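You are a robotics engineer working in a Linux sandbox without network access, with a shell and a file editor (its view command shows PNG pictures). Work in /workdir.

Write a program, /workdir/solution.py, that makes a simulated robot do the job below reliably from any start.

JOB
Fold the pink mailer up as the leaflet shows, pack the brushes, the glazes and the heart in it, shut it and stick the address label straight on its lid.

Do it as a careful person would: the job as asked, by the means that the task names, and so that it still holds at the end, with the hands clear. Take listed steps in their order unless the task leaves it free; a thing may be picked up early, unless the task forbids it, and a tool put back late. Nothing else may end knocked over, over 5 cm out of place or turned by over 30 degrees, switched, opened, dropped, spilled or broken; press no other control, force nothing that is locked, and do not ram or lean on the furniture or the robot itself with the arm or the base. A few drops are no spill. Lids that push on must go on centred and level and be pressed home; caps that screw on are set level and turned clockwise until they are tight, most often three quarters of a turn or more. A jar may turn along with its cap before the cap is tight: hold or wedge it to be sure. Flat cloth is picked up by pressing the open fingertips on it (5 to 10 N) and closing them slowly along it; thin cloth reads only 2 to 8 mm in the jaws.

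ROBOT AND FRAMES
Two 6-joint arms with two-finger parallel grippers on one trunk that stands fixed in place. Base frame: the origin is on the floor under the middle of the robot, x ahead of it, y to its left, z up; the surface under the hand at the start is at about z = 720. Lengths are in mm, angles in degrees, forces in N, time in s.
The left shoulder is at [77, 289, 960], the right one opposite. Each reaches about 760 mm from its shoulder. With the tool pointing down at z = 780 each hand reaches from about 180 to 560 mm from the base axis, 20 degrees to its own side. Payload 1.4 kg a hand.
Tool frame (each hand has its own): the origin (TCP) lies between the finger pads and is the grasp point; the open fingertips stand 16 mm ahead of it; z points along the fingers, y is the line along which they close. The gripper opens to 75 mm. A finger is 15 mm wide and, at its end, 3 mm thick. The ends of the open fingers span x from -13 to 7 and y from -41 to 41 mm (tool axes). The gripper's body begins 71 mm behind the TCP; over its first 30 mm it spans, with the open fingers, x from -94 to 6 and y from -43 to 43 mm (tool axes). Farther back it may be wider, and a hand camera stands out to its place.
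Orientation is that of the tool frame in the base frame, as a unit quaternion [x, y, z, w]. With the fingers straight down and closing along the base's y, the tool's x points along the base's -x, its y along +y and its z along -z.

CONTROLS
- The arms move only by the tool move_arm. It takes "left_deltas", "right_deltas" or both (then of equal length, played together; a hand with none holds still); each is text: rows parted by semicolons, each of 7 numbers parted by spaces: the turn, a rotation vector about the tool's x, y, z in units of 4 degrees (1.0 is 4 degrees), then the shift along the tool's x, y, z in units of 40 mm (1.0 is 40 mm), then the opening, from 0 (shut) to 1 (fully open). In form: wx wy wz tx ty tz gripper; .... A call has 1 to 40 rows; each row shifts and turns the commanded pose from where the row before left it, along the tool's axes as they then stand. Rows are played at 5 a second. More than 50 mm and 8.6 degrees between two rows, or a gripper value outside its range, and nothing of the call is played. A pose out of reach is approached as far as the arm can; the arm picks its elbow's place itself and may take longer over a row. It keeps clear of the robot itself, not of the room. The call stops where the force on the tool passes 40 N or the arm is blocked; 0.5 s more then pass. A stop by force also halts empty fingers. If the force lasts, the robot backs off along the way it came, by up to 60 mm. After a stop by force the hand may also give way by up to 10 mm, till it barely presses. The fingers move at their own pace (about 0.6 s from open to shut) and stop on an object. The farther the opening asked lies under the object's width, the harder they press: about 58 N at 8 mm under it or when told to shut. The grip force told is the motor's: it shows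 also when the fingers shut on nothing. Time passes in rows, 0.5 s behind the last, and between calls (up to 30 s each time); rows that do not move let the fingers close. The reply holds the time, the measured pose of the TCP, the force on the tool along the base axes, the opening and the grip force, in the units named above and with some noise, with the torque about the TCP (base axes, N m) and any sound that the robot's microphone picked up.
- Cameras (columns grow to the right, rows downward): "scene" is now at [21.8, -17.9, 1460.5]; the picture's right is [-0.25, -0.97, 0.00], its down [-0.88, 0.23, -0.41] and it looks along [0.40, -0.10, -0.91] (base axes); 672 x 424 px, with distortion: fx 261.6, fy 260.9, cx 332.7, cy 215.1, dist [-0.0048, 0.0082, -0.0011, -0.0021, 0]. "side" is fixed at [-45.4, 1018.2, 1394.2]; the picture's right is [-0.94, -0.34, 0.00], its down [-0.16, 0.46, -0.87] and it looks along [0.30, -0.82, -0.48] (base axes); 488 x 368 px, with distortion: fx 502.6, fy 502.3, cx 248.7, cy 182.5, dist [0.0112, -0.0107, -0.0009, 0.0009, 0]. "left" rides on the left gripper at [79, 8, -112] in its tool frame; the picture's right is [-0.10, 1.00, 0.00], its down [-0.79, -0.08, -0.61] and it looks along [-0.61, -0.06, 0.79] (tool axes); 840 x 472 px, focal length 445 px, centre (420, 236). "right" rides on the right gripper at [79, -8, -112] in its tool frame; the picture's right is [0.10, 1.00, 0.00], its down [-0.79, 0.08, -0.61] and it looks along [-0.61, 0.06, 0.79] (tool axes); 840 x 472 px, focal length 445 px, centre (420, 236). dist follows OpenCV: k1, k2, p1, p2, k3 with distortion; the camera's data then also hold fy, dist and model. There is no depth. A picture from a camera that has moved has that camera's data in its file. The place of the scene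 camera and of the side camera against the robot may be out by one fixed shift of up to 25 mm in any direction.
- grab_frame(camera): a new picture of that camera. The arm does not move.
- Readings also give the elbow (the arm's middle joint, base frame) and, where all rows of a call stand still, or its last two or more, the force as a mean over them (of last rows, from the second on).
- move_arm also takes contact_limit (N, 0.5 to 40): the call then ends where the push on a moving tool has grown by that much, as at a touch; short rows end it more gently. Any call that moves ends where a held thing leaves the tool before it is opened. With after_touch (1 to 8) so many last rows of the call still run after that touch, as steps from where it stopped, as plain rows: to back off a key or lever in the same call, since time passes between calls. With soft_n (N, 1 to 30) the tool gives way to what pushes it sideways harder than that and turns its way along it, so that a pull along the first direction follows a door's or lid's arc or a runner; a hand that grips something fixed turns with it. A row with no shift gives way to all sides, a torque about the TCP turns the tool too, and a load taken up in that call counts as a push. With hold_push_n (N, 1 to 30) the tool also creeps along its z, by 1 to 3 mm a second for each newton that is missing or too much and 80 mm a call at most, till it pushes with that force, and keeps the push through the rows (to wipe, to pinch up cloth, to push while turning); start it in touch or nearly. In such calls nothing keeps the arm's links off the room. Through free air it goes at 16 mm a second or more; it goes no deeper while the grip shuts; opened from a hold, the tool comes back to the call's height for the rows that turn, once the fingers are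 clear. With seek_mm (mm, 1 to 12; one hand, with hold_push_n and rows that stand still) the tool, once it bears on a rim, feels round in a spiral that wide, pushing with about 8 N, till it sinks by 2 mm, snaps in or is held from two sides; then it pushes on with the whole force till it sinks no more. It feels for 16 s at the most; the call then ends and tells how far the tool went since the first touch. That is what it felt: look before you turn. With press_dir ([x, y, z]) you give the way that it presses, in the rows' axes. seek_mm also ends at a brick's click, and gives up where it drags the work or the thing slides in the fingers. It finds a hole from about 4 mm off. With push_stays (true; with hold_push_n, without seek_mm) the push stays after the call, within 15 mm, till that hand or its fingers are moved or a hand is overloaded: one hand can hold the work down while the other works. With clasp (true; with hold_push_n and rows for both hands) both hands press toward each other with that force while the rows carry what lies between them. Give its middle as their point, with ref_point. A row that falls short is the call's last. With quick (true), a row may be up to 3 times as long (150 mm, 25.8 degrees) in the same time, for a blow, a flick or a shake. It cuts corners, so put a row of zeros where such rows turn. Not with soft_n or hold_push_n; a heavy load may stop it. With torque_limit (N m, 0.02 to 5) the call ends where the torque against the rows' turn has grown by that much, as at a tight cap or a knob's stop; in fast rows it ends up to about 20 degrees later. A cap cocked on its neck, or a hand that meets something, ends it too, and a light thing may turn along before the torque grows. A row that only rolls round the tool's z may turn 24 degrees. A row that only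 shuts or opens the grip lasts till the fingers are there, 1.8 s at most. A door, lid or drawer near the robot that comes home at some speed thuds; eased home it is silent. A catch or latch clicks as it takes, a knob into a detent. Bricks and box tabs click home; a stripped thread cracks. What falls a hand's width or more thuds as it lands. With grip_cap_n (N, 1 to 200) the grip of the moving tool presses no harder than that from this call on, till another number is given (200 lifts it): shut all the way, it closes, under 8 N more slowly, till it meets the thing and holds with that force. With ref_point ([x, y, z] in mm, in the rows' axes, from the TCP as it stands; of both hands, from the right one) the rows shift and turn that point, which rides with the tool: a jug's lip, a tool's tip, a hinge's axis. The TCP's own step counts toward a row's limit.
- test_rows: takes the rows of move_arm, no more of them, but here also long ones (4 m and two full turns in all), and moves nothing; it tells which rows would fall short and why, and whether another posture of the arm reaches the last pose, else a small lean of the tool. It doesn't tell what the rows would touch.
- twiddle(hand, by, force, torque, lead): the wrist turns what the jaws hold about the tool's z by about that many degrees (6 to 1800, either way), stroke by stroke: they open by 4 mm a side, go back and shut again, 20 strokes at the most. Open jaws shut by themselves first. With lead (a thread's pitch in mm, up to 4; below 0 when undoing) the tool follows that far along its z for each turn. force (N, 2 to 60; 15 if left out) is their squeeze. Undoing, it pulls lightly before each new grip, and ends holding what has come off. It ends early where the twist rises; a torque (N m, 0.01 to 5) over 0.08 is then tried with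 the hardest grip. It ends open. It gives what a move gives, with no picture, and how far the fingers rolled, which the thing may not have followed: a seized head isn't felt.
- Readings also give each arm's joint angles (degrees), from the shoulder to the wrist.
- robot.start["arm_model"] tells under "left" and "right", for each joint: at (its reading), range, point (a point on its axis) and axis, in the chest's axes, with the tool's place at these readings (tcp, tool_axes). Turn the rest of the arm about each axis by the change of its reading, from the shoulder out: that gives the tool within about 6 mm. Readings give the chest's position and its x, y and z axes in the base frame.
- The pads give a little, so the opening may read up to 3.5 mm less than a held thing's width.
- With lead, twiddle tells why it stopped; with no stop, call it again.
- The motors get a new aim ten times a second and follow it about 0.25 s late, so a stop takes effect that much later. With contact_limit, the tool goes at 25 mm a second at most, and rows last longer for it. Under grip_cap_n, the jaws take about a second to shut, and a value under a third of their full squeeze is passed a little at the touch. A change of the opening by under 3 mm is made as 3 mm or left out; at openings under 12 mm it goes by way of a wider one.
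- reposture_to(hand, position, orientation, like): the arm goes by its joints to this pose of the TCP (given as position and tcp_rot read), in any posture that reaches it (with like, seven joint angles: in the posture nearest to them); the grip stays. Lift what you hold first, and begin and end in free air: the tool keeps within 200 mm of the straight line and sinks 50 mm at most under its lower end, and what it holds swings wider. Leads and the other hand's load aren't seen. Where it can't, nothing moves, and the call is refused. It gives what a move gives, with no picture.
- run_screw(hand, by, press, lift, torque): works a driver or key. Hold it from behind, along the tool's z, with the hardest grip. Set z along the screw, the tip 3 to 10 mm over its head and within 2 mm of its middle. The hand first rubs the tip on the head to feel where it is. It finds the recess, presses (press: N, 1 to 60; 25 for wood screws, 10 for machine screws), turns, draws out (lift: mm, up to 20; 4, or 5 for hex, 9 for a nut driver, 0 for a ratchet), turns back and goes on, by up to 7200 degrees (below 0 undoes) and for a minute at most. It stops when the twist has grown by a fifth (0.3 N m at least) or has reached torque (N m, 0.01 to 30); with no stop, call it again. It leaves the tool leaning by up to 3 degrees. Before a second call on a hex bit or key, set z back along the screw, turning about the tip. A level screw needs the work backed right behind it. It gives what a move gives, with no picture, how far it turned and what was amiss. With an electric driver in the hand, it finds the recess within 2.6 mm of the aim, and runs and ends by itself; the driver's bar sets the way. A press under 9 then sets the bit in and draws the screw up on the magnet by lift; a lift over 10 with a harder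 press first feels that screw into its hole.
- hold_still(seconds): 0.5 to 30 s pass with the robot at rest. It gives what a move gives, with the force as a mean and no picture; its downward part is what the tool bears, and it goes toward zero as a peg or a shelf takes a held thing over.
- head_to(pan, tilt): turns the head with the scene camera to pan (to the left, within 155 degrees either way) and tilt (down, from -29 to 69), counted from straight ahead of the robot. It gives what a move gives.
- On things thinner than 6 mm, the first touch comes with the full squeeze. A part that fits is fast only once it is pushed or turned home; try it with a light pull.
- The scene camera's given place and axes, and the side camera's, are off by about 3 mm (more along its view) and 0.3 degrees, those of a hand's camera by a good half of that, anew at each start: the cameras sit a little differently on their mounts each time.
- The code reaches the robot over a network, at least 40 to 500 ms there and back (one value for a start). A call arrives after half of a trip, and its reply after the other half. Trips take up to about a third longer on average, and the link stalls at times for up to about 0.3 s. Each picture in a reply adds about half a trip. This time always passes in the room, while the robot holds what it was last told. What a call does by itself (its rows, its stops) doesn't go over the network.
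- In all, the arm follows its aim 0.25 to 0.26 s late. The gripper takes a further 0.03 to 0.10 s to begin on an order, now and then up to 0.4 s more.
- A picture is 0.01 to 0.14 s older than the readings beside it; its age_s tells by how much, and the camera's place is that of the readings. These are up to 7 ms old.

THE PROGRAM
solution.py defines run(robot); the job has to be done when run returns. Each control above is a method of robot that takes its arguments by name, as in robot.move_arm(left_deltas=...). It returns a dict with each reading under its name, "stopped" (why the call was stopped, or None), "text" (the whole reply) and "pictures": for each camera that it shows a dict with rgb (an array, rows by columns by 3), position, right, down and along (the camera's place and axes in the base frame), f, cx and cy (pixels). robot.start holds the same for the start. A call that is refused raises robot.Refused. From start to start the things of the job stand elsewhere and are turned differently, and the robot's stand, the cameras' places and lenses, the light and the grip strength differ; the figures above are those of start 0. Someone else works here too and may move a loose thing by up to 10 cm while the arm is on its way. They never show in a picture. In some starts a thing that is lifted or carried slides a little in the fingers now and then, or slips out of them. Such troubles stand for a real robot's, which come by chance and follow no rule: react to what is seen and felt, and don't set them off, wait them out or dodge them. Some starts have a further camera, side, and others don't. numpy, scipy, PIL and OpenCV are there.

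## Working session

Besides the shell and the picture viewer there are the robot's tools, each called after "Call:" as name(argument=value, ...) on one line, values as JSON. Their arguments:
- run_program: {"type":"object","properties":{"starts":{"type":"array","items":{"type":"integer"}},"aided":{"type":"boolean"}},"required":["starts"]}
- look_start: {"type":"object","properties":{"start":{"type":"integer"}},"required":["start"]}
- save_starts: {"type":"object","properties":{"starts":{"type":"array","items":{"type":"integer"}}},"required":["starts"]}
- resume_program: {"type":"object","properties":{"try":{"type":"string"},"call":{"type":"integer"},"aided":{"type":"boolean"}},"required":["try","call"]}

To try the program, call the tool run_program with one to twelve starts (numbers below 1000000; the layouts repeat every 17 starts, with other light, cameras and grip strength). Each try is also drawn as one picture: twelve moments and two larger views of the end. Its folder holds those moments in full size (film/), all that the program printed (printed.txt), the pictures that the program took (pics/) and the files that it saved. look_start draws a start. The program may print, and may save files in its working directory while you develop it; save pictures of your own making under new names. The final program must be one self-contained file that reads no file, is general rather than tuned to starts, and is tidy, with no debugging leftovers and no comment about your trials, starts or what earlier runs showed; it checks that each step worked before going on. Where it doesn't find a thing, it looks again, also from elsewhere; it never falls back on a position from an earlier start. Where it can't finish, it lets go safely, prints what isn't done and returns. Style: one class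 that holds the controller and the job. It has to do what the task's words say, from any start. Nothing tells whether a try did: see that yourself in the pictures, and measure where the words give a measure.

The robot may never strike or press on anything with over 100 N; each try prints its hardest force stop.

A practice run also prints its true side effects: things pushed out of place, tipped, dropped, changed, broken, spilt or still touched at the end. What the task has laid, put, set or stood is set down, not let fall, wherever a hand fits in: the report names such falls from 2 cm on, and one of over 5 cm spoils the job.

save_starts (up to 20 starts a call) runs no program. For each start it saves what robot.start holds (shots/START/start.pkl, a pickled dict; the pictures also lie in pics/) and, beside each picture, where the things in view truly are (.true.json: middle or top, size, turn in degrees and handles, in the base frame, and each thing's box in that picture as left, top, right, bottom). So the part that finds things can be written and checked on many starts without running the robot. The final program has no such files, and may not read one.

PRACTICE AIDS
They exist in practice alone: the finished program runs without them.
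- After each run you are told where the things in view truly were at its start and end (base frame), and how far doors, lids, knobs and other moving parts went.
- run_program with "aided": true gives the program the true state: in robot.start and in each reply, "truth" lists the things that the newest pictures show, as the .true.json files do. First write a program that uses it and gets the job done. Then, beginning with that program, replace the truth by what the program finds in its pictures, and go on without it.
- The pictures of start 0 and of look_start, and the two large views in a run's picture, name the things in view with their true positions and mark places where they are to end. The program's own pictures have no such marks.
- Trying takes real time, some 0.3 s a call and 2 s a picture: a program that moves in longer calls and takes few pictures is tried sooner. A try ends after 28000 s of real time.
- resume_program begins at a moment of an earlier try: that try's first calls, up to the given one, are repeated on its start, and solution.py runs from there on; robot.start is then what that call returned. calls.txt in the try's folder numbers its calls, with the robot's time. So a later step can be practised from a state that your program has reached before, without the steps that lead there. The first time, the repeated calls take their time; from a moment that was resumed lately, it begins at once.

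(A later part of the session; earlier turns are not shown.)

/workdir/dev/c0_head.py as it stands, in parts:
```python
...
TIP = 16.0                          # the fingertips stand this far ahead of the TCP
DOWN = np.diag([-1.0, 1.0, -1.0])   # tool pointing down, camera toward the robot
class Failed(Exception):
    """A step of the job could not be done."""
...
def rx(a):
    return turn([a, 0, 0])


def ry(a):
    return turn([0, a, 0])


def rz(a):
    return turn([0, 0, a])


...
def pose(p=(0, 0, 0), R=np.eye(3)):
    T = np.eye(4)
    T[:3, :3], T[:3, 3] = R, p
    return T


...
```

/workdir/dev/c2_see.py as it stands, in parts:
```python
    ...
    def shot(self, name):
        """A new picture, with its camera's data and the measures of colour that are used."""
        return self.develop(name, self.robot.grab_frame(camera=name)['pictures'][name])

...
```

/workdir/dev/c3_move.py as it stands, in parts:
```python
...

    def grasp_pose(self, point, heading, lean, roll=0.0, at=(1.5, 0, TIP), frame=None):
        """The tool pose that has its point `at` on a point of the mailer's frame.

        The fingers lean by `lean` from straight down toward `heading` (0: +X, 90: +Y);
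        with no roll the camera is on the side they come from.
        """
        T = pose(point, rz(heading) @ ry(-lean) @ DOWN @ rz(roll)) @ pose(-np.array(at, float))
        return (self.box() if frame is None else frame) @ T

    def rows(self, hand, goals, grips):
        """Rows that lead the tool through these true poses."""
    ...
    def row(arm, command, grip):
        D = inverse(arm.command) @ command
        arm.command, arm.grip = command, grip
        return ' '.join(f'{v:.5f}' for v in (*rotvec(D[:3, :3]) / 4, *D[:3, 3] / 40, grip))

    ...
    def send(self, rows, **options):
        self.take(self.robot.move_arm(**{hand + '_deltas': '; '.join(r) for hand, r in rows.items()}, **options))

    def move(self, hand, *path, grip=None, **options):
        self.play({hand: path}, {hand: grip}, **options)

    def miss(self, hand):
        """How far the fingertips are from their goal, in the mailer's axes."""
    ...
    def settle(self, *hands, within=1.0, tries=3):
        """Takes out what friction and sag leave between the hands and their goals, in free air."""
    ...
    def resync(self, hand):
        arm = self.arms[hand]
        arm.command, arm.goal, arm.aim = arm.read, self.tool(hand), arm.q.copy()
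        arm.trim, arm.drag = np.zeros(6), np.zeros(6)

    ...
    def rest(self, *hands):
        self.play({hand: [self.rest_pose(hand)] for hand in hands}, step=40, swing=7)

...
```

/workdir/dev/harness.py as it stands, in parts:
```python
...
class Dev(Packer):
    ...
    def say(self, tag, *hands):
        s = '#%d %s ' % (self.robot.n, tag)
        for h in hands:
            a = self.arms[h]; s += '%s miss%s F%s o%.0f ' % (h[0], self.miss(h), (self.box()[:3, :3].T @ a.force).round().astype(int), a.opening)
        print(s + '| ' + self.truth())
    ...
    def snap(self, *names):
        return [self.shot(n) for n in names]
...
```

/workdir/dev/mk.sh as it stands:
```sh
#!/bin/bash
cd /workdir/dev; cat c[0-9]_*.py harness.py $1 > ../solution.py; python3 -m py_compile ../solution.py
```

Call:
run_program(starts=[8], aided=true)

```text
start 8: the program crashed; ended at 76 s after 54 calls; force stops 0; side effects: kit box is still touched; picture: runs/005_start8/film.png
truly, at the start (base frame, mm): pink mailer middle [375.0, -1.0, 721.0], turned -76.0 degrees; brushes middle [533.0, 399.0, 738.0], turned -58.0 degrees; pink mailer inside top [379.0, 0.0, 723.0], turned -76.0 degrees; glazes middle [471.0, 357.0, 739.0], turned -53.0 degrees; heart middle [419.0, 298.0, 738.0], turned -62.0 degrees; address label middle [413.0, -312.0, 795.0], turned -116.0 degrees; label feeder middle [453.0, -332.0, 757.0], turned -116.0 degrees; pink mailer left inner wall middle [326.0, 192.0, 721.0], turned to 0.0 degrees (shut 90.0, open 0.0); pink mailer left wall top middle [334.0, 159.0, 721.0], turned to -0.0 degrees (shut 90.0, open 0.0); pink mailer left outer wall middle [343.0, 125.0, 721.0], turned to -0.0 degrees (shut 90.0, open 0.0); pink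 mailer left back ear middle [432.0, 139.0, 721.0], turned to 0.0 degrees (shut 90.0, open 0.0); pink mailer left front ear middle [259.0, 94.0, 721.0], turned to -0.0 degrees (shut 90.0, open 0.0); goods board middle [471.0, 357.0, 725.0], turned -56.0 degrees; pink mailer right inner wall middle [425.0, -194.0, 721.0], turned to 0.0 degrees (shut 90.0, open 0.0); pink mailer right front ear middle [319.0, -140.0, 721.0], turned to -0.0 degrees (shut 90.0, open 0.0); pink mailer left lid wing middle [523.0, 151.0, 721.0], turned to 0.0 degrees (shut 90.0, open 0.0)
truly, at the end (base frame, mm): pink mailer middle [379.0, -4.0, 721.0], turned -75.0 degrees; brushes middle [533.0, 399.0, 738.0], turned -58.0 degrees; pink mailer inside top [382.0, -3.0, 723.0], turned -75.0 degrees; glazes middle [471.0, 357.0, 739.0], turned -53.0 degrees; heart middle [419.0, 298.0, 738.0], turned -62.0 degrees; address label middle [413.0, -312.0, 795.0], turned -116.0 degrees; pink mailer left outer wall middle [346.0, 122.0, 722.0], turned to 0.0 degrees (shut 90.0, open 0.0); pink mailer back wall middle [466.0, 19.0, 721.0], turned to -0.0 degrees (shut 90.0, open 0.0); pink mailer front wall middle [291.0, -26.0, 722.0], turned to 0.0 degrees (shut 90.0, open 0.0); pink mailer left back ear middle [434.0, 136.0, 722.0], turned to 0.0 degrees (shut 90.0, open 0.0); pink mailer left wall top middle [337.0, 156.0, 722.0], turned to -0.0 degrees (shut 90.0, open 0.0); pink mailer left front ear middle [262.0, 91.0, 722.0], turned to 0.0 degrees (shut 90.0, open 0.0); pink mailer right front ear middle [323.0, -144.0, 722.0], turned to 0.0 degrees (shut 90.0, open 0.0); pink mailer left inner wall middle [329.0, 189.0, 722.0], turned to -0.0 degrees (shut 90.0, open 0.0); pink mailer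 right wall top middle [420.0, -163.0, 721.0], turned to 0.0 degrees (shut 90.0, open 0.0); pink mailer right outer wall middle [411.0, -130.0, 721.0], turned to -0.0 degrees (shut 90.0, open 0.0)
truly, parts that move: pink mailer left inner wall turns from 90 (shut) to 0 (open) degrees: 0 at the start, 0 to 0 on the way, -0 at the end; pink mailer left wall top turns from 90 (shut) to 0 (open) degrees: -0 at the start, -0 to -0 on the way, -0 at the end; pink mailer left outer wall turns from 90 (shut) to 0 (open) degrees: -0 at the start, -0 to -0 on the way, 0 at the end; pink mailer left back ear turns from 90 (shut) to 0 (open) degrees: 0 at the start, 0 to 0 on the way, 0 at the end; pink mailer left front ear turns from 90 (shut) to 0 (open) degrees: -0 at the start, -0 to -0 on the way, 0 at the end; pink mailer right inner wall turns from 90 (shut) to 0 (open) degrees: 0 at the start, 0 to 0 on the way, 0 at the end; pink mailer right front ear turns from 90 (shut) to 0 (open) degrees: -0 at the start, -0 to -0 on the way, 0 at the end; pink mailer left lid wing turns from 90 (shut) to 0 (open) degrees: 0 at the start, 0 to 0 on the way, 0 at the end
he arm would meet the robot's body; short by 7.0 mm and 2.0 degrees)"]
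  !33 None ["right hand out of reach, approached as far as the arm can: row 1 (row 1: the arm would meet the robot's body; short by 29.0 mm and 1.0 degrees)"]
#36 above r miss[72.1  9.4 89.6] F[ 1 -1  0] o75 | box[378, -4, 721] y-75 t0 
#38 y-130 z4 r miss[69.5 12.3 91.5] F[0 0 0] o75 | box[378, -4, 721] y-75 t0 
#39 y-130 z0 r miss[68.1 13.3 92.1] F[0 0 1] o75 | box[378, -4, 721] y-75 t0 
#40 y-130 z-4 r miss[68.  12.3 91.7] F[0 0 1] o75 | box[378, -4, 721] y-75 t0 
#41 y-124 z-4 r miss[71.3 10.9 90.1] F[0 0 1] o75 | box[378, -4, 721] y-75 t0 
#42 y-119 z-4 r miss[76.   8.7 88.1] F[ 0 -1  0] o75 | box[378, -4, 721] y-75 t0 
#43 y-114 z-3 r miss[78.7  6.7 87.9] F[ 0 -1  1] o75 | box[378, -4, 721] y-75 t0 
#45 a5 r miss[79.6  9.1 89.3] F[ 0  0 -1] o75 | box[378, -4, 721] y-75 t0 
#46 a10 r miss[80.9  8.3 89.8] F[ 0 -1 -2] o75 | box[379, -4, 721] y-75 t0 
#47 a15 r miss[81.1  8.6 89.3] F[0 0 0] o75 | box[379, -4, 721] y-75 t0 
#49 a25 r miss[83.1 14.1 90.4] F[ 0 -2 -1] o75 | box[379, -4, 721] y-75 t0 
#50 a40 r miss[87.8 14.1 90.1] F[ 0 -1 -1] o75 | box[379, -4, 721] y-75 t0 
#51 a60 r miss[95.7 13.9 88.9] F[ 0  0 -1] o75 | box[379, -4, 721] y-75 t0 
#53 a90 r miss[108.8   8.   82.6] F[ 1 -2  0] o75 | box[379, -4, 721] y-75 t0 
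Traceback (most recent call last):
  File "solution.py", line 641, in run
    try: experiment(j)
         ~~~~~~~~~~^^^
  File "solution.py", line 658, in experiment
    j.snap('side','scene')
    ~~~~~~^^^^^^^^^^^^^^^^
  File "solution.py", line 637, in snap
    return [self.shot(n) for n in names]
            ~~~~~~~~~^^^
  File "solution.py", line 294, in shot
    return self.develop(name, self.robot.grab_frame(camera=name)['pictures'][name])
           ~~~~~~~~~~~~^^^^^^^^^^^^^^^^^^^^^^^^^^^^^^^^^^^^^^^^^^^^^^^^^^^^^^^^^^^^
  File "solution.py", line 307, in develop
    cam.hidden = self.robot_mask(cam)
                 ~~~~~~~~~~~~~~~^^^^^
  File "solution.py", line 319, in robot_mask
    T, mask = self.camera(cam), np.zeros(cam.light.shape, np.uint8)
              ~~~~~~~~~~~^^^^^
  File "solution.py", line 312, in camera
    e = (self.x if x is None else x)[ERRORS[cam.name]]
                                     ~~~~~~^^^^^^^^^^
KeyError: 'side'
```

```bash
cd /workdir; cat $(ls -d runs/*|tail -1)/printed.txt
```

```text
/workdir/runs/005_start8 True
MARK cal call 21
[378.1  -1.1 -75.8]
#21 cal | box[375, -1, 721] y-76 t0 
#26 above l miss[-0.7  1.1 -0.7] F[-1  0  0] o0 | box[375, -1, 721] y-76 t0 
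#27 z6 l miss[2.2 3.3 1.9] F[0 1 1] o0 | box[375, -1, 721] y-76 t0 
#28 z2 l miss[1.9 3.2 4.4] F[-1 -1  2] o0 | box[376, -1, 721] y-76 t0 
#29 z-2 l miss[2.4 3.7 8.1] F[-1  0  6] o0 | box[376, -1, 721] y-76 t0 
#30 z-8 l miss[ 4.1  4.4 13.4] F[-4 -2 12] o0 | box[377, -2, 721] y-76 t0 
#31 z-16 l miss[ 5.6  5.1 20.8] F[-8 -4 18] o0 | box[378, -3, 721] y-75 t0 
[[ 0.2 -0.8  0.5]
 [-1.  -0.2  0.1]
 [-0.  -0.5 -0.9]] True
  !32 None ["right hand out of reach, approached as far as the arm can: row 17 (row 17: the arm would meet the robot's body; short by 7.0 mm and 2.0 degrees)"]
  !33 None ["right hand out of reach, approached as far as the arm can: row 1 (row 1: the arm would meet the robot's body; short by 29.0 mm and 1.0 degrees)"]
#36 above r miss[72.1  9.4 89.6] F[ 1 -1  0] o75 | box[378, -4, 721] y-75 t0 
#38 y-130 z4 r miss[69.5 12.3 91.5] F[0 0 0] o75 | box[378, -4, 721] y-75 t0 
#39 y-130 z0 r miss[68.1 13.3 92.1] F[0 0 1] o75 | box[378, -4, 721] y-75 t0 
#40 y-130 z-4 r miss[68.  12.3 91.7] F[0 0 1] o75 | box[378, -4, 721] y-75 t0 
#41 y-124 z-4 r miss[71.3 10.9 90.1] F[0 0 1] o75 | box[378, -4, 721] y-75 t0 
#42 y-119 z-4 r miss[76.   8.7 88.1] F[ 0 -1  0] o75 | box[378, -4, 721] y-75 t0 
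#43 y-114 z-3 r miss[78.7  6.7 87.9] F[ 0 -1  1] o75 | box[378, -4, 721] y-75 t0 
#45 a5 r miss[79.6  9.1 89.3] F[ 0  0 -1] o75 | box[378, -4, 721] y-75 t0 
#46 a10 r miss[80.9  8.3 89.8] F[ 0 -1 -2] o75 | box[379, -4, 721] y-75 t0 
#47 a15 r miss[81.1  8.6 89.3] F[0 0 0] o75 | box[379, -4, 721] y-75 t0 
#49 a25 r miss[83.1 14.1 90.4] F[ 0 -2 -1] o75 | box[379, -4, 721] y-75 t0 
#50 a40 r miss[87.8 14.1 90.1] F[ 0 -1 -1] o75 | box[379, -4, 721] y-75 t0 
#51 a60 r miss[95.7 13.9 88.9] F[ 0  0 -1] o75 | box[379, -4, 721] y-75 t0 
#53 a90 r miss[108.8   8.   82.6] F[ 1 -2  0] o75 | box[379, -4, 721] y-75 t0 
Traceback (most recent call last):
  File "solution.py", line 641, in run
    try: experiment(j)
         ~~~~~~~~~~^^^
  File "solution.py", line 658, in experiment
    j.snap('side','scene')
    ~~~~~~^^^^^^^^^^^^^^^^
  File "solution.py", line 637, in snap
    return [self.shot(n) for n in names]
            ~~~~~~~~~^^^
  File "solution.py", line 294, in shot
    return self.develop(name, self.robot.grab_frame(camera=name)['pictures'][name])
           ~~~~~~~~~~~~^^^^^^^^^^^^^^^^^^^^^^^^^^^^^^^^^^^^^^^^^^^^^^^^^^^^^^^^^^^^
  File "solution.py", line 307, in develop
    cam.hidden = self.robot_mask(cam)
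                 ~~~~~~~~~~~~~~~^^^^^
  File "solution.py", line 319, in robot_mask
    T, mask = self.camera(cam), np.zeros(cam.light.shape, np.uint8)
              ~~~~~~~~~~~^^^^^
  File "solution.py", line 312, in camera
    e = (self.x if x is None else x)[ERRORS[cam.name]]
                                     ~~~~~~^^^^^^^^^^
KeyError: 'side'
```

```bash
cd /workdir/runs/005_start8; ls pics | tail -12; python3 -c "
import cv2,numpy as np,glob
a=cv2.imread(sorted(glob.glob('pics/*scene.png'))[-1]);b=cv2.imread(sorted(glob.glob('pics/*side.png'))[-1])
b=cv2.resize(b,(int(b.shape[1]*424/b.shape[0]),424))
cv2.imwrite('/tmp/a.png',cv2.resize(np.hstack([a,b]),None,fx=1.3,fy=1.3))"
```

```text
027_scene.json
027_scene.png
046_scene.json
046_scene.png
054_right.json
054_right.png
058_right.json
058_right.png
063_right.json
063_right.png
066_side.json
066_side.png
```

View /tmp/a.png

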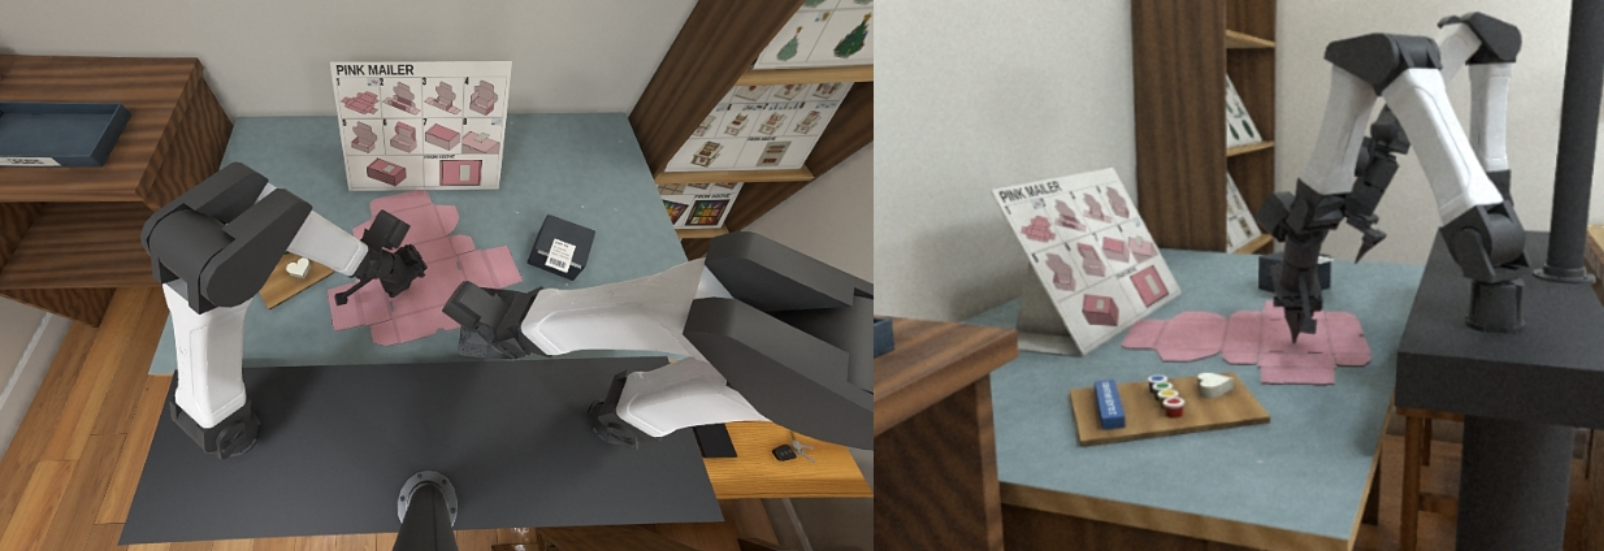

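```bash
cd /workdir/dev && python3 - <<'EOF'
s=open('c3_move.py').read()
s=s.replace("lean, roll=0.0, at=(1.5, 0, TIP), frame=None):","lean, roll=0.0, at=(1.5, 0, TIP), frame=None, side=0.0):").replace("rz(heading) @ ry(-lean)","rz(heading) @ rx(side) @ ry(-lean)")
s=s.replace('''for hand, r in rows.items()}, **options))
''','''for hand, r in rows.items()}, **options))
        if self.reply['stopped'] or 'out of reach' in self.reply['text']:
            for hand in rows:
                self.resync(hand)
            raise Failed('the arm was stopped: ' + str(self.reply['stopped']))
''')
open('c3_move.py','w').write(s)
s=open('harness.py').read()
s=s.replace("return [self.shot(n) for n in names]","return [self.robot.grab_frame(camera=n) for n in names]")
open('harness.py','w').write(s)
EOF
cat > e1.py <<'EOF'
CK='/workdir/runs/005_start8/ck_cal.pkl'
def experiment(j):
    j.snap('scene')
    L=lambda z: j.grasp_pose([-50,0,z],10,30)
    j.move('left',L(60),grip=0); j.move('left',L(12)); j.settle('left'); j.move('left',L(-8),step=5); j.say('hold','left')
    R=lambda y,z: j.grasp_pose([55,y,z],180,20,at=(1.5,-2,16),side=-10)
    j.move('right',R(-130,60),grip=0); j.move('right',R(-130,10)); j.settle('right'); j.say('above','right'); j.snap('scene')
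    for y,z in ((-130,4),(-130,0),(-130,-4),(-124,-4),(-119,-4),(-114,-3)): j.move('right',R(y,z),step=3); j.say('y%d z%d'%(y,z),'right')
    j.snap('right')
    for a in (5,10,15,25,40,60,90):
        j.move('right',R(-59-55*np.cos(np.radians(a)),55*np.sin(np.radians(a))),step=4); j.say('a%d'%a,'right')
        if a in (15,60): j.snap('right')
    j.snap('side','scene')
    j.move('right',R(-110,55),step=5); j.say('back','right')
    j.robot.hold_still(seconds=5); j.say('5s')
    j.snap('scene'); j.say('end')
    j.move('right',R(-110,120));j.move('left',L(60)); j.rest('left','right')
    a=j.arms['right']
    def test(path):
        import copy; c=copy.copy(a)
        r=j.robot.test_rows(right_deltas='; '.join(j.row(c,T,1) for T in path)); return r
    r=test([pose([300,-100,800],DOWN),pose([150,-100,800],DOWN)]);print({k:v for k,v in r.items() if k not in('truth',)})
    r=test([pose([300,-100,800],DOWN)]);print({k:v for k,v in r.items() if k not in('truth',)})
EOF
./mk.sh e1.py
```

```text
(no output)
```

Call:
resume_program(try="005_start8", call=21, aided=true)

```text
start 8: the program ran to its end; ended at 89 s after 39 calls; force stops 0; side effects: none; picture: runs/006_start8/film.png
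truly, at the start (base frame, mm): pink mailer middle [375.0, -1.0, 721.0], turned -76.0 degrees; brushes middle [533.0, 399.0, 738.0], turned -58.0 degrees; pink mailer inside top [379.0, 0.0, 723.0], turned -76.0 degrees; glazes middle [471.0, 357.0, 739.0], turned -53.0 degrees; heart middle [419.0, 298.0, 738.0], turned -62.0 degrees; address label middle [413.0, -312.0, 795.0], turned -116.0 degrees; label feeder middle [453.0, -332.0, 757.0], turned -116.0 degrees; pink mailer left inner wall middle [326.0, 192.0, 721.0], turned to 0.0 degrees (shut 90.0, open 0.0); pink mailer left wall top middle [334.0, 159.0, 721.0], turned to -0.0 degrees (shut 90.0, open 0.0); pink mailer left outer wall middle [343.0, 125.0, 721.0], turned to -0.0 degrees (shut 90.0, open 0.0); pink mailer left back ear middle [432.0, 139.0, 721.0], turned to 0.0 degrees (shut 90.0, open 0.0); pink mailer left front ear middle [259.0, 94.0, 721.0], turned to -0.0 degrees (shut 90.0, open 0.0); goods board middle [471.0, 357.0, 725.0], turned -56.0 degrees; pink mailer right inner wall middle [425.0, -194.0, 721.0], turned to 0.0 degrees (shut 90.0, open 0.0); pink mailer right front ear middle [319.0, -140.0, 721.0], turned to -0.0 degrees (shut 90.0, open 0.0); pink mailer left lid wing middle [523.0, 151.0, 721.0], turned to 0.0 degrees (shut 90.0, open 0.0)
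truly, at the end (base frame, mm): pink mailer middle [379.0, -4.0, 722.0], turned -75.0 degrees; brushes middle [533.0, 399.0, 738.0], turned -58.0 degrees; pink mailer inside top [382.0, -3.0, 723.0], turned -75.0 degrees; glazes middle [471.0, 357.0, 739.0], turned -53.0 degrees; heart middle [419.0, 298.0, 738.0], turned -62.0 degrees; address label middle [413.0, -312.0, 795.0], turned -116.0 degrees; label feeder middle [453.0, -332.0, 757.0], turned -116.0 degrees; goods board middle [471.0, 357.0, 725.0], turned -56.0 degrees; pink mailer left inner wall middle [329.0, 189.0, 722.0], turned to -0.0 degrees (shut 90.0, open 0.0); pink mailer right inner wall middle [428.0, -197.0, 722.0], turned to -0.0 degrees (shut 90.0, open 0.0); pink mailer left wall top middle [337.0, 156.0, 722.0], turned to -0.0 degrees (shut 90.0, open 0.0); pink mailer right front ear middle [323.0, -144.0, 722.0], turned to 0.0 degrees (shut 90.0, open 0.0); pink mailer right wall top middle [420.0, -163.0, 722.0], turned to 0.0 degrees (shut 90.0, open 0.0); pink mailer left outer wall middle [346.0, 122.0, 722.0], turned to 0.0 degrees (shut 90.0, open 0.0); pink mailer right outer wall middle [411.0, -130.0, 722.0], turned to -0.0 degrees (shut 90.0, open 0.0); pink mailer left back ear middle [434.0, 136.0, 722.0], turned to 0.0 degrees (shut 90.0, open 0.0)
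truly, parts that move: pink mailer left inner wall turns from 90 (shut) to 0 (open) degrees: 0 at the start, 0 to 0 on the way, -0 at the end; pink mailer left wall top turns from 90 (shut) to 0 (open) degrees: -0 at the start, -0 to -0 on the way, -0 at the end; pink mailer left outer wall turns from 90 (shut) to 0 (open) degrees: -0 at the start, -0 to -0 on the way, 0 at the end; pink mailer left back ear turns from 90 (shut) to 0 (open) degrees: 0 at the start, 0 to 0 on the way, 0 at the end; pink mailer left front ear turns from 90 (shut) to 0 (open) degrees: -0 at the start, -0 to -0 on the way, 0 at the end; pink mailer right inner wall turns from 90 (shut) to 0 (open) degrees: 0 at the start, 0 to 0 on the way, -0 at the end; pink mailer right front ear turns from 90 (shut) to 0 (open) degrees: -0 at the start, -0 to -0 on the way, 0 at the end; pink mailer left lid wing turns from 90 (shut) to 0 (open) degrees: 0 at the start, 0 to 0 on the way, 0 at the end
#28 hold l miss[ 3.   2.9 13.5] F[-5 -3 13] o0 | box[378, -3, 721] y-76 t0 
#33 above r miss[0.7 1.1 0.2] F[ 0 -2  0] o0 | box[378, -3, 721] y-76 t0 
#35 y-130 z4 r miss[ 0.4  2.  -0.4] F[ 0 -1  1] o0 | box[378, -3, 721] y-76 t0 
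#36 y-130 z0 r miss[0.2 1.6 2.2] F[ 1 -2  9] o0 | box[378, -3, 721] y-76 t0 
#37 y-130 z-4 r miss[0.4 1.6 6. ] F[ 3 -4 14] o0 | box[378, -3, 721] y-76 t0 
#38 y-124 z-4 r miss[-0.3 -4.   6.2] F[ 3 -6 14] o0 | box[378, -3, 721] y-76 t0 
#39 y-119 z-4 r miss[-0.1 -8.7  6.1] F[ 3 -7 16] o0 | box[378, -3, 721] y-76 t0 
#40 y-114 z-3 r miss[ -0.2 -13.4   5.1] F[ 1 -6 15] o0 | box[378, -3, 721] y-76 t0 
#42 a5 r miss[-0.9 -6.6 -0.3] F[ 0  0 -2] o0 | box[378, -4, 721] y-76 t0 
#43 a10 r miss[-3.1 -0.1  1.3] F[ 0 -1 -1] o0 | box[378, -4, 721] y-75 t0 
#44 a15 r miss[-2.9  0.8  1.6] F[ 0  0 -1] o0 | box[378, -4, 721] y-75 t0 
#46 a25 r miss[-2.5  0.4  1.2] F[ 0  0 -1] o0 | box[378, -4, 721] y-75 t0 
#47 a40 r miss[-3.4  0.3  1.1] F[-1  0  0] o0 | box[378, -4, 721] y-75 t0 
#48 a60 r miss[-1.9  1.8  2.2] F[ 0 -1 -1] o0 | box[378, -4, 721] y-75 t0 
#50 a90 r miss[ 0.6  0.7 -0.7] F[0 0 0] o0 | box[378, -4, 721] y-75 t0 
#53 back r miss[ 1.4 -1.9 -0.1] F[ 0  1 -1] o0 | box[379, -4, 721] y-75 t0 
#54 5s | box[379, -4, 721] y-75 t0 
#55 end | box[379, -4, 721] y-75 t0 
{'stopped': None, 'text': "right hand would fall short: row 2 (row 2: the arm would meet the robot's body; short by 22.0 mm and 0.0 degrees; no clear posture reaches the last pose from here)", 'right hand would fall short': "row 2 (row 2: the arm would meet the robot's body; short by 22.0 mm and 0.0 degrees; no clear posture reaches the last pose from here)", 'pictures': {}}
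{'stopped': None, 'text': 'every row is in reach', 'every row is in reach': '', 'pictures': {}}
```

```bash
cd /workdir; cat $(ls -d runs/*|tail -1)/printed.txt
```

```text
#28 hold l miss[ 3.   2.9 13.5] F[-5 -3 13] o0 | box[378, -3, 721] y-76 t0 
#33 above r miss[0.7 1.1 0.2] F[ 0 -2  0] o0 | box[378, -3, 721] y-76 t0 
#35 y-130 z4 r miss[ 0.4  2.  -0.4] F[ 0 -1  1] o0 | box[378, -3, 721] y-76 t0 
#36 y-130 z0 r miss[0.2 1.6 2.2] F[ 1 -2  9] o0 | box[378, -3, 721] y-76 t0 
#37 y-130 z-4 r miss[0.4 1.6 6. ] F[ 3 -4 14] o0 | box[378, -3, 721] y-76 t0 
#38 y-124 z-4 r miss[-0.3 -4.   6.2] F[ 3 -6 14] o0 | box[378, -3, 721] y-76 t0 
#39 y-119 z-4 r miss[-0.1 -8.7  6.1] F[ 3 -7 16] o0 | box[378, -3, 721] y-76 t0 
#40 y-114 z-3 r miss[ -0.2 -13.4   5.1] F[ 1 -6 15] o0 | box[378, -3, 721] y-76 t0 
#42 a5 r miss[-0.9 -6.6 -0.3] F[ 0  0 -2] o0 | box[378, -4, 721] y-76 t0 
#43 a10 r miss[-3.1 -0.1  1.3] F[ 0 -1 -1] o0 | box[378, -4, 721] y-75 t0 
#44 a15 r miss[-2.9  0.8  1.6] F[ 0  0 -1] o0 | box[378, -4, 721] y-75 t0 
#46 a25 r miss[-2.5  0.4  1.2] F[ 0  0 -1] o0 | box[378, -4, 721] y-75 t0 
#47 a40 r miss[-3.4  0.3  1.1] F[-1  0  0] o0 | box[378, -4, 721] y-75 t0 
#48 a60 r miss[-1.9  1.8  2.2] F[ 0 -1 -1] o0 | box[378, -4, 721] y-75 t0 
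#50 a90 r miss[ 0.6  0.7 -0.7] F[0 0 0] o0 | box[378, -4, 721] y-75 t0 
#53 back r miss[ 1.4 -1.9 -0.1] F[ 0  1 -1] o0 | box[379, -4, 721] y-75 t0 
#54 5s | box[379, -4, 721] y-75 t0 
#55 end | box[379, -4, 721] y-75 t0 
{'stopped': None, 'text': "right hand would fall short: row 2 (row 2: the arm would meet the robot's body; short by 22.0 mm and 0.0 degrees; no clear posture reaches the last pose from here)", 'right hand would fall short': "row 2 (row 2: the arm would meet the robot's body; short by 22.0 mm and 0.0 degrees; no clear posture reaches the last pose from here)", 'pictures': {}}
{'stopped': None, 'text': 'every row is in reach', 'every row is in reach': '', 'pictures': {}}
```

```bash
cd /workdir/dev && cat > e1.py <<'EOF'
CK='/workdir/runs/005_start8/ck_cal.pkl'
def experiment(j):
    j.snap('scene')
    L=lambda z: j.grasp_pose([-50,0,z],10,30)
    j.move('left',L(60),grip=0); j.move('left',L(12)); j.settle('left'); j.move('left',L(-8),step=5); j.say('hold','left')
    R=lambda y,z: j.grasp_pose([55,y,z],180,15,at=(-4,-2,16),side=-10)
    j.move('right',R(-127,60),grip=0); j.move('right',R(-127,10)); j.settle('right'); j.say('above','right'); j.snap('scene')
    for y,z in ((-127,3),(-127,0),(-122,0),(-117,0),(-112,0),(-107,0)): j.move('right',R(y,z),step=3); j.say('y%d z%d'%(y,z),'right')
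    j.snap('right')
    for a in (5,10,15,25,40,60,90):
        j.move('right',R(-59-48*np.cos(np.radians(a)),48*np.sin(np.radians(a))),step=4); j.say('a%d'%a,'right')
        if a in (15,60): j.snap('right')
    j.snap('side','scene')
    j.move('right',R(-110,55),step=5); j.say('back','right')
    j.robot.hold_still(seconds=5); j.say('5s')
    j.snap('scene'); j.say('end')
EOF
./mk.sh e1.py; cat > /workdir/dev/last.sh <<'EOF'
#!/bin/bash
cd /workdir; cat $(ls -d runs/*|tail -1)/printed.txt
EOF
chmod +x last.sh
```

```text
(no output)
```

Call:
resume_program(try="005_start8", call=21, aided=true)

```text
start 8: the program ran to its end; ended at 82 s after 34 calls; force stops 0; side effects: kit box is still touched; picture: runs/007_start8/film.png
truly, at the start (base frame, mm): pink mailer middle [375.0, -1.0, 721.0], turned -76.0 degrees; brushes middle [533.0, 399.0, 738.0], turned -58.0 degrees; pink mailer inside top [379.0, 0.0, 723.0], turned -76.0 degrees; glazes middle [471.0, 357.0, 739.0], turned -53.0 degrees; heart middle [419.0, 298.0, 738.0], turned -62.0 degrees; address label middle [413.0, -312.0, 795.0], turned -116.0 degrees; label feeder middle [453.0, -332.0, 757.0], turned -116.0 degrees; pink mailer left inner wall middle [326.0, 192.0, 721.0], turned to 0.0 degrees (shut 90.0, open 0.0); pink mailer left wall top middle [334.0, 159.0, 721.0], turned to -0.0 degrees (shut 90.0, open 0.0); pink mailer left outer wall middle [343.0, 125.0, 721.0], turned to -0.0 degrees (shut 90.0, open 0.0); pink mailer left back ear middle [432.0, 139.0, 721.0], turned to 0.0 degrees (shut 90.0, open 0.0); pink mailer left front ear middle [259.0, 94.0, 721.0], turned to -0.0 degrees (shut 90.0, open 0.0); goods board middle [471.0, 357.0, 725.0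], turned -56.0 degrees; pink mailer right inner wall middle [425.0, -194.0, 721.0], turned to 0.0 degrees (shut 90.0, open 0.0); pink mailer right front ear middle [319.0, -140.0, 721.0], turned to -0.0 degrees (shut 90.0, open 0.0); pink mailer left lid wing middle [523.0, 151.0, 721.0], turned to 0.0 degrees (shut 90.0, open 0.0)
truly, at the end (base frame, mm): pink mailer middle [379.0, -3.0, 721.0], turned -75.0 degrees; brushes middle [533.0, 399.0, 738.0], turned -58.0 degrees; pink mailer inside top [383.0, -2.0, 723.0], turned -75.0 degrees; glazes middle [471.0, 357.0, 739.0], turned -53.0 degrees; heart middle [419.0, 298.0, 738.0], turned -62.0 degrees; pink mailer left outer wall middle [345.0, 123.0, 722.0], turned to 0.0 degrees (shut 90.0, open 0.0); pink mailer front wall middle [292.0, -27.0, 722.0], turned to 1.2 degrees (shut 90.0, open 0.0); pink mailer right front ear middle [325.0, -143.0, 722.0], turned to 0.0 degrees (shut 90.0, open 0.0); pink mailer left wall top middle [336.0, 156.0, 722.0], turned to -0.0 degrees (shut 90.0, open 0.0); pink mailer back wall middle [467.0, 21.0, 721.0], turned to -0.0 degrees (shut 90.0, open 0.0); pink mailer left front ear middle [261.0, 91.0, 722.0], turned to 0.0 degrees (shut 90.0, open 0.0); pink mailer left back ear middle [433.0, 137.0, 722.0], turned to 0.0 degrees (shut 90.0, open 0.0); pink mailer left inner wall middle [327.0, 189.0, 722.0], turned to -0.0 degrees (shut 90.0, open 0.0); pink mailer right outer wall middle [413.0, -128.0, 721.0], turned to -0.0 degrees (shut 90.0, open 0.0); pink mailer left lid wing middle [524.0, 151.0, 722.0], turned to 0.0 degrees (shut 90.0, open 0.0); pink mailer lid middle [552.0, 44.0, 722.0], turned to 0.0 degrees (shut 90.0, open 0.0)
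truly, parts that move: pink mailer left inner wall turns from 90 (shut) to 0 (open) degrees: 0 at the start, 0 to 0 on the way, -0 at the end; pink mailer left wall top turns from 90 (shut) to 0 (open) degrees: -0 at the start, -0 to -0 on the way, -0 at the end; pink mailer left outer wall turns from 90 (shut) to 0 (open) degrees: -0 at the start, -0 to -0 on the way, 0 at the end; pink mailer left back ear turns from 90 (shut) to 0 (open) degrees: 0 at the start, 0 to 0 on the way, 0 at the end; pink mailer left front ear turns from 90 (shut) to 0 (open) degrees: -0 at the start, -0 to -0 on the way, 0 at the end; pink mailer right inner wall turns from 90 (shut) to 0 (open) degrees: 0 at the start, 0 to 0 on the way, -0 at the end; pink mailer right front ear turns from 90 (shut) to 0 (open) degrees: -0 at the start, -0 to -0 on the way, 0 at the end; pink mailer left lid wing turns from 90 (shut) to 0 (open) degrees: 0 at the start, 0 to 0 on the way, 0 at the end
#28 hold l miss[ 0.1  0.7 13.2] F[-6 -3 14] o0 | box[376, -2, 721] y-76 t0 
#33 above r miss[0.1 1.6 0.7] F[ 1 -1  0] o0 | box[376, -2, 721] y-76 t0 
#35 y-127 z3 r miss[-0.6  3.4  1.4] F[0 0 1] o0 | box[376, -2, 721] y-76 t0 
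#36 y-127 z0 r miss[-0.6  3.6  3.2] F[ 1 -2  5] o0 | box[376, -2, 721] y-76 t0 
#37 y-122 z0 r miss[-1.  -1.2  3.3] F[ 0 -4  6] o0 | box[376, -2, 721] y-76 t0 
#38 y-117 z0 r miss[-0.6 -5.7  3.2] F[ 1 -5  7] o0 | box[376, -2, 721] y-76 t0 
#39 y-112 z0 r miss[ -0.5 -10.5   3.2] F[ 0 -5 10] o0 | box[376, -2, 721] y-76 t0 
#40 y-107 z0 r miss[ -0.6 -15.1   3.2] F[ 0 -6 11] o0 | box[376, -2, 721] y-76 t0 
#42 a5 r miss[  1.7 -11.2  -0.2] F[-1 -1  0] o0 | box[379, -3, 721] y-75 t0 
#43 a10 r miss[  2.  -12.2  -2.9] F[-1 -1 -2] o0 | box[379, -3, 721] y-75 t0 
#44 a15 r miss[-3.2  0.5  2.2] F[ 0  1 -1] o0 | box[379, -3, 721] y-75 t0 
#46 a25 r miss[-4.1  1.2  2.2] F[-1  0 -1] o0 | box[379, -3, 721] y-75 t0 
#47 a40 r miss[-3.4  1.3  1.9] F[-1  0  0] o0 | box[379, -3, 721] y-75 t0 
#48 a60 r miss[-2.9  1.9  2.9] F[ 0  0 -1] o0 | box[379, -3, 721] y-75 t0 
#50 a90 r miss[-0.7  1.1  0.5] F[ 1 -2  1] o0 | box[379, -3, 721] y-75 t0 
#53 back r miss[ 1.3 -0.9  1.2] F[ 1 -1  0] o0 | box[379, -3, 721] y-75 t0 
#54 5s | box[379, -3, 721] y-75 t0 
#55 end | box[379, -3, 721] y-75 t0
```

```bash
cd /workdir; ls; ls dev runs
```

```text
__pycache__
dev
pics
runs
shots
solution.py
start0
dev:
base.py
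c0_head.py
c1_arm.py
c2_see.py
c3_move.py
e1.py
harness.py
last.sh
mk.sh
p1.py
p2.py
rect.py
t1.py
t2.py
t3.py
t4.py
t5.py
t6.py
t7.py
t8.py
t9.py

runs:
002_start9
003_start9
004_start2
004_start28
004_start7
004_start8
005_start8
006_start8
007_start8
```

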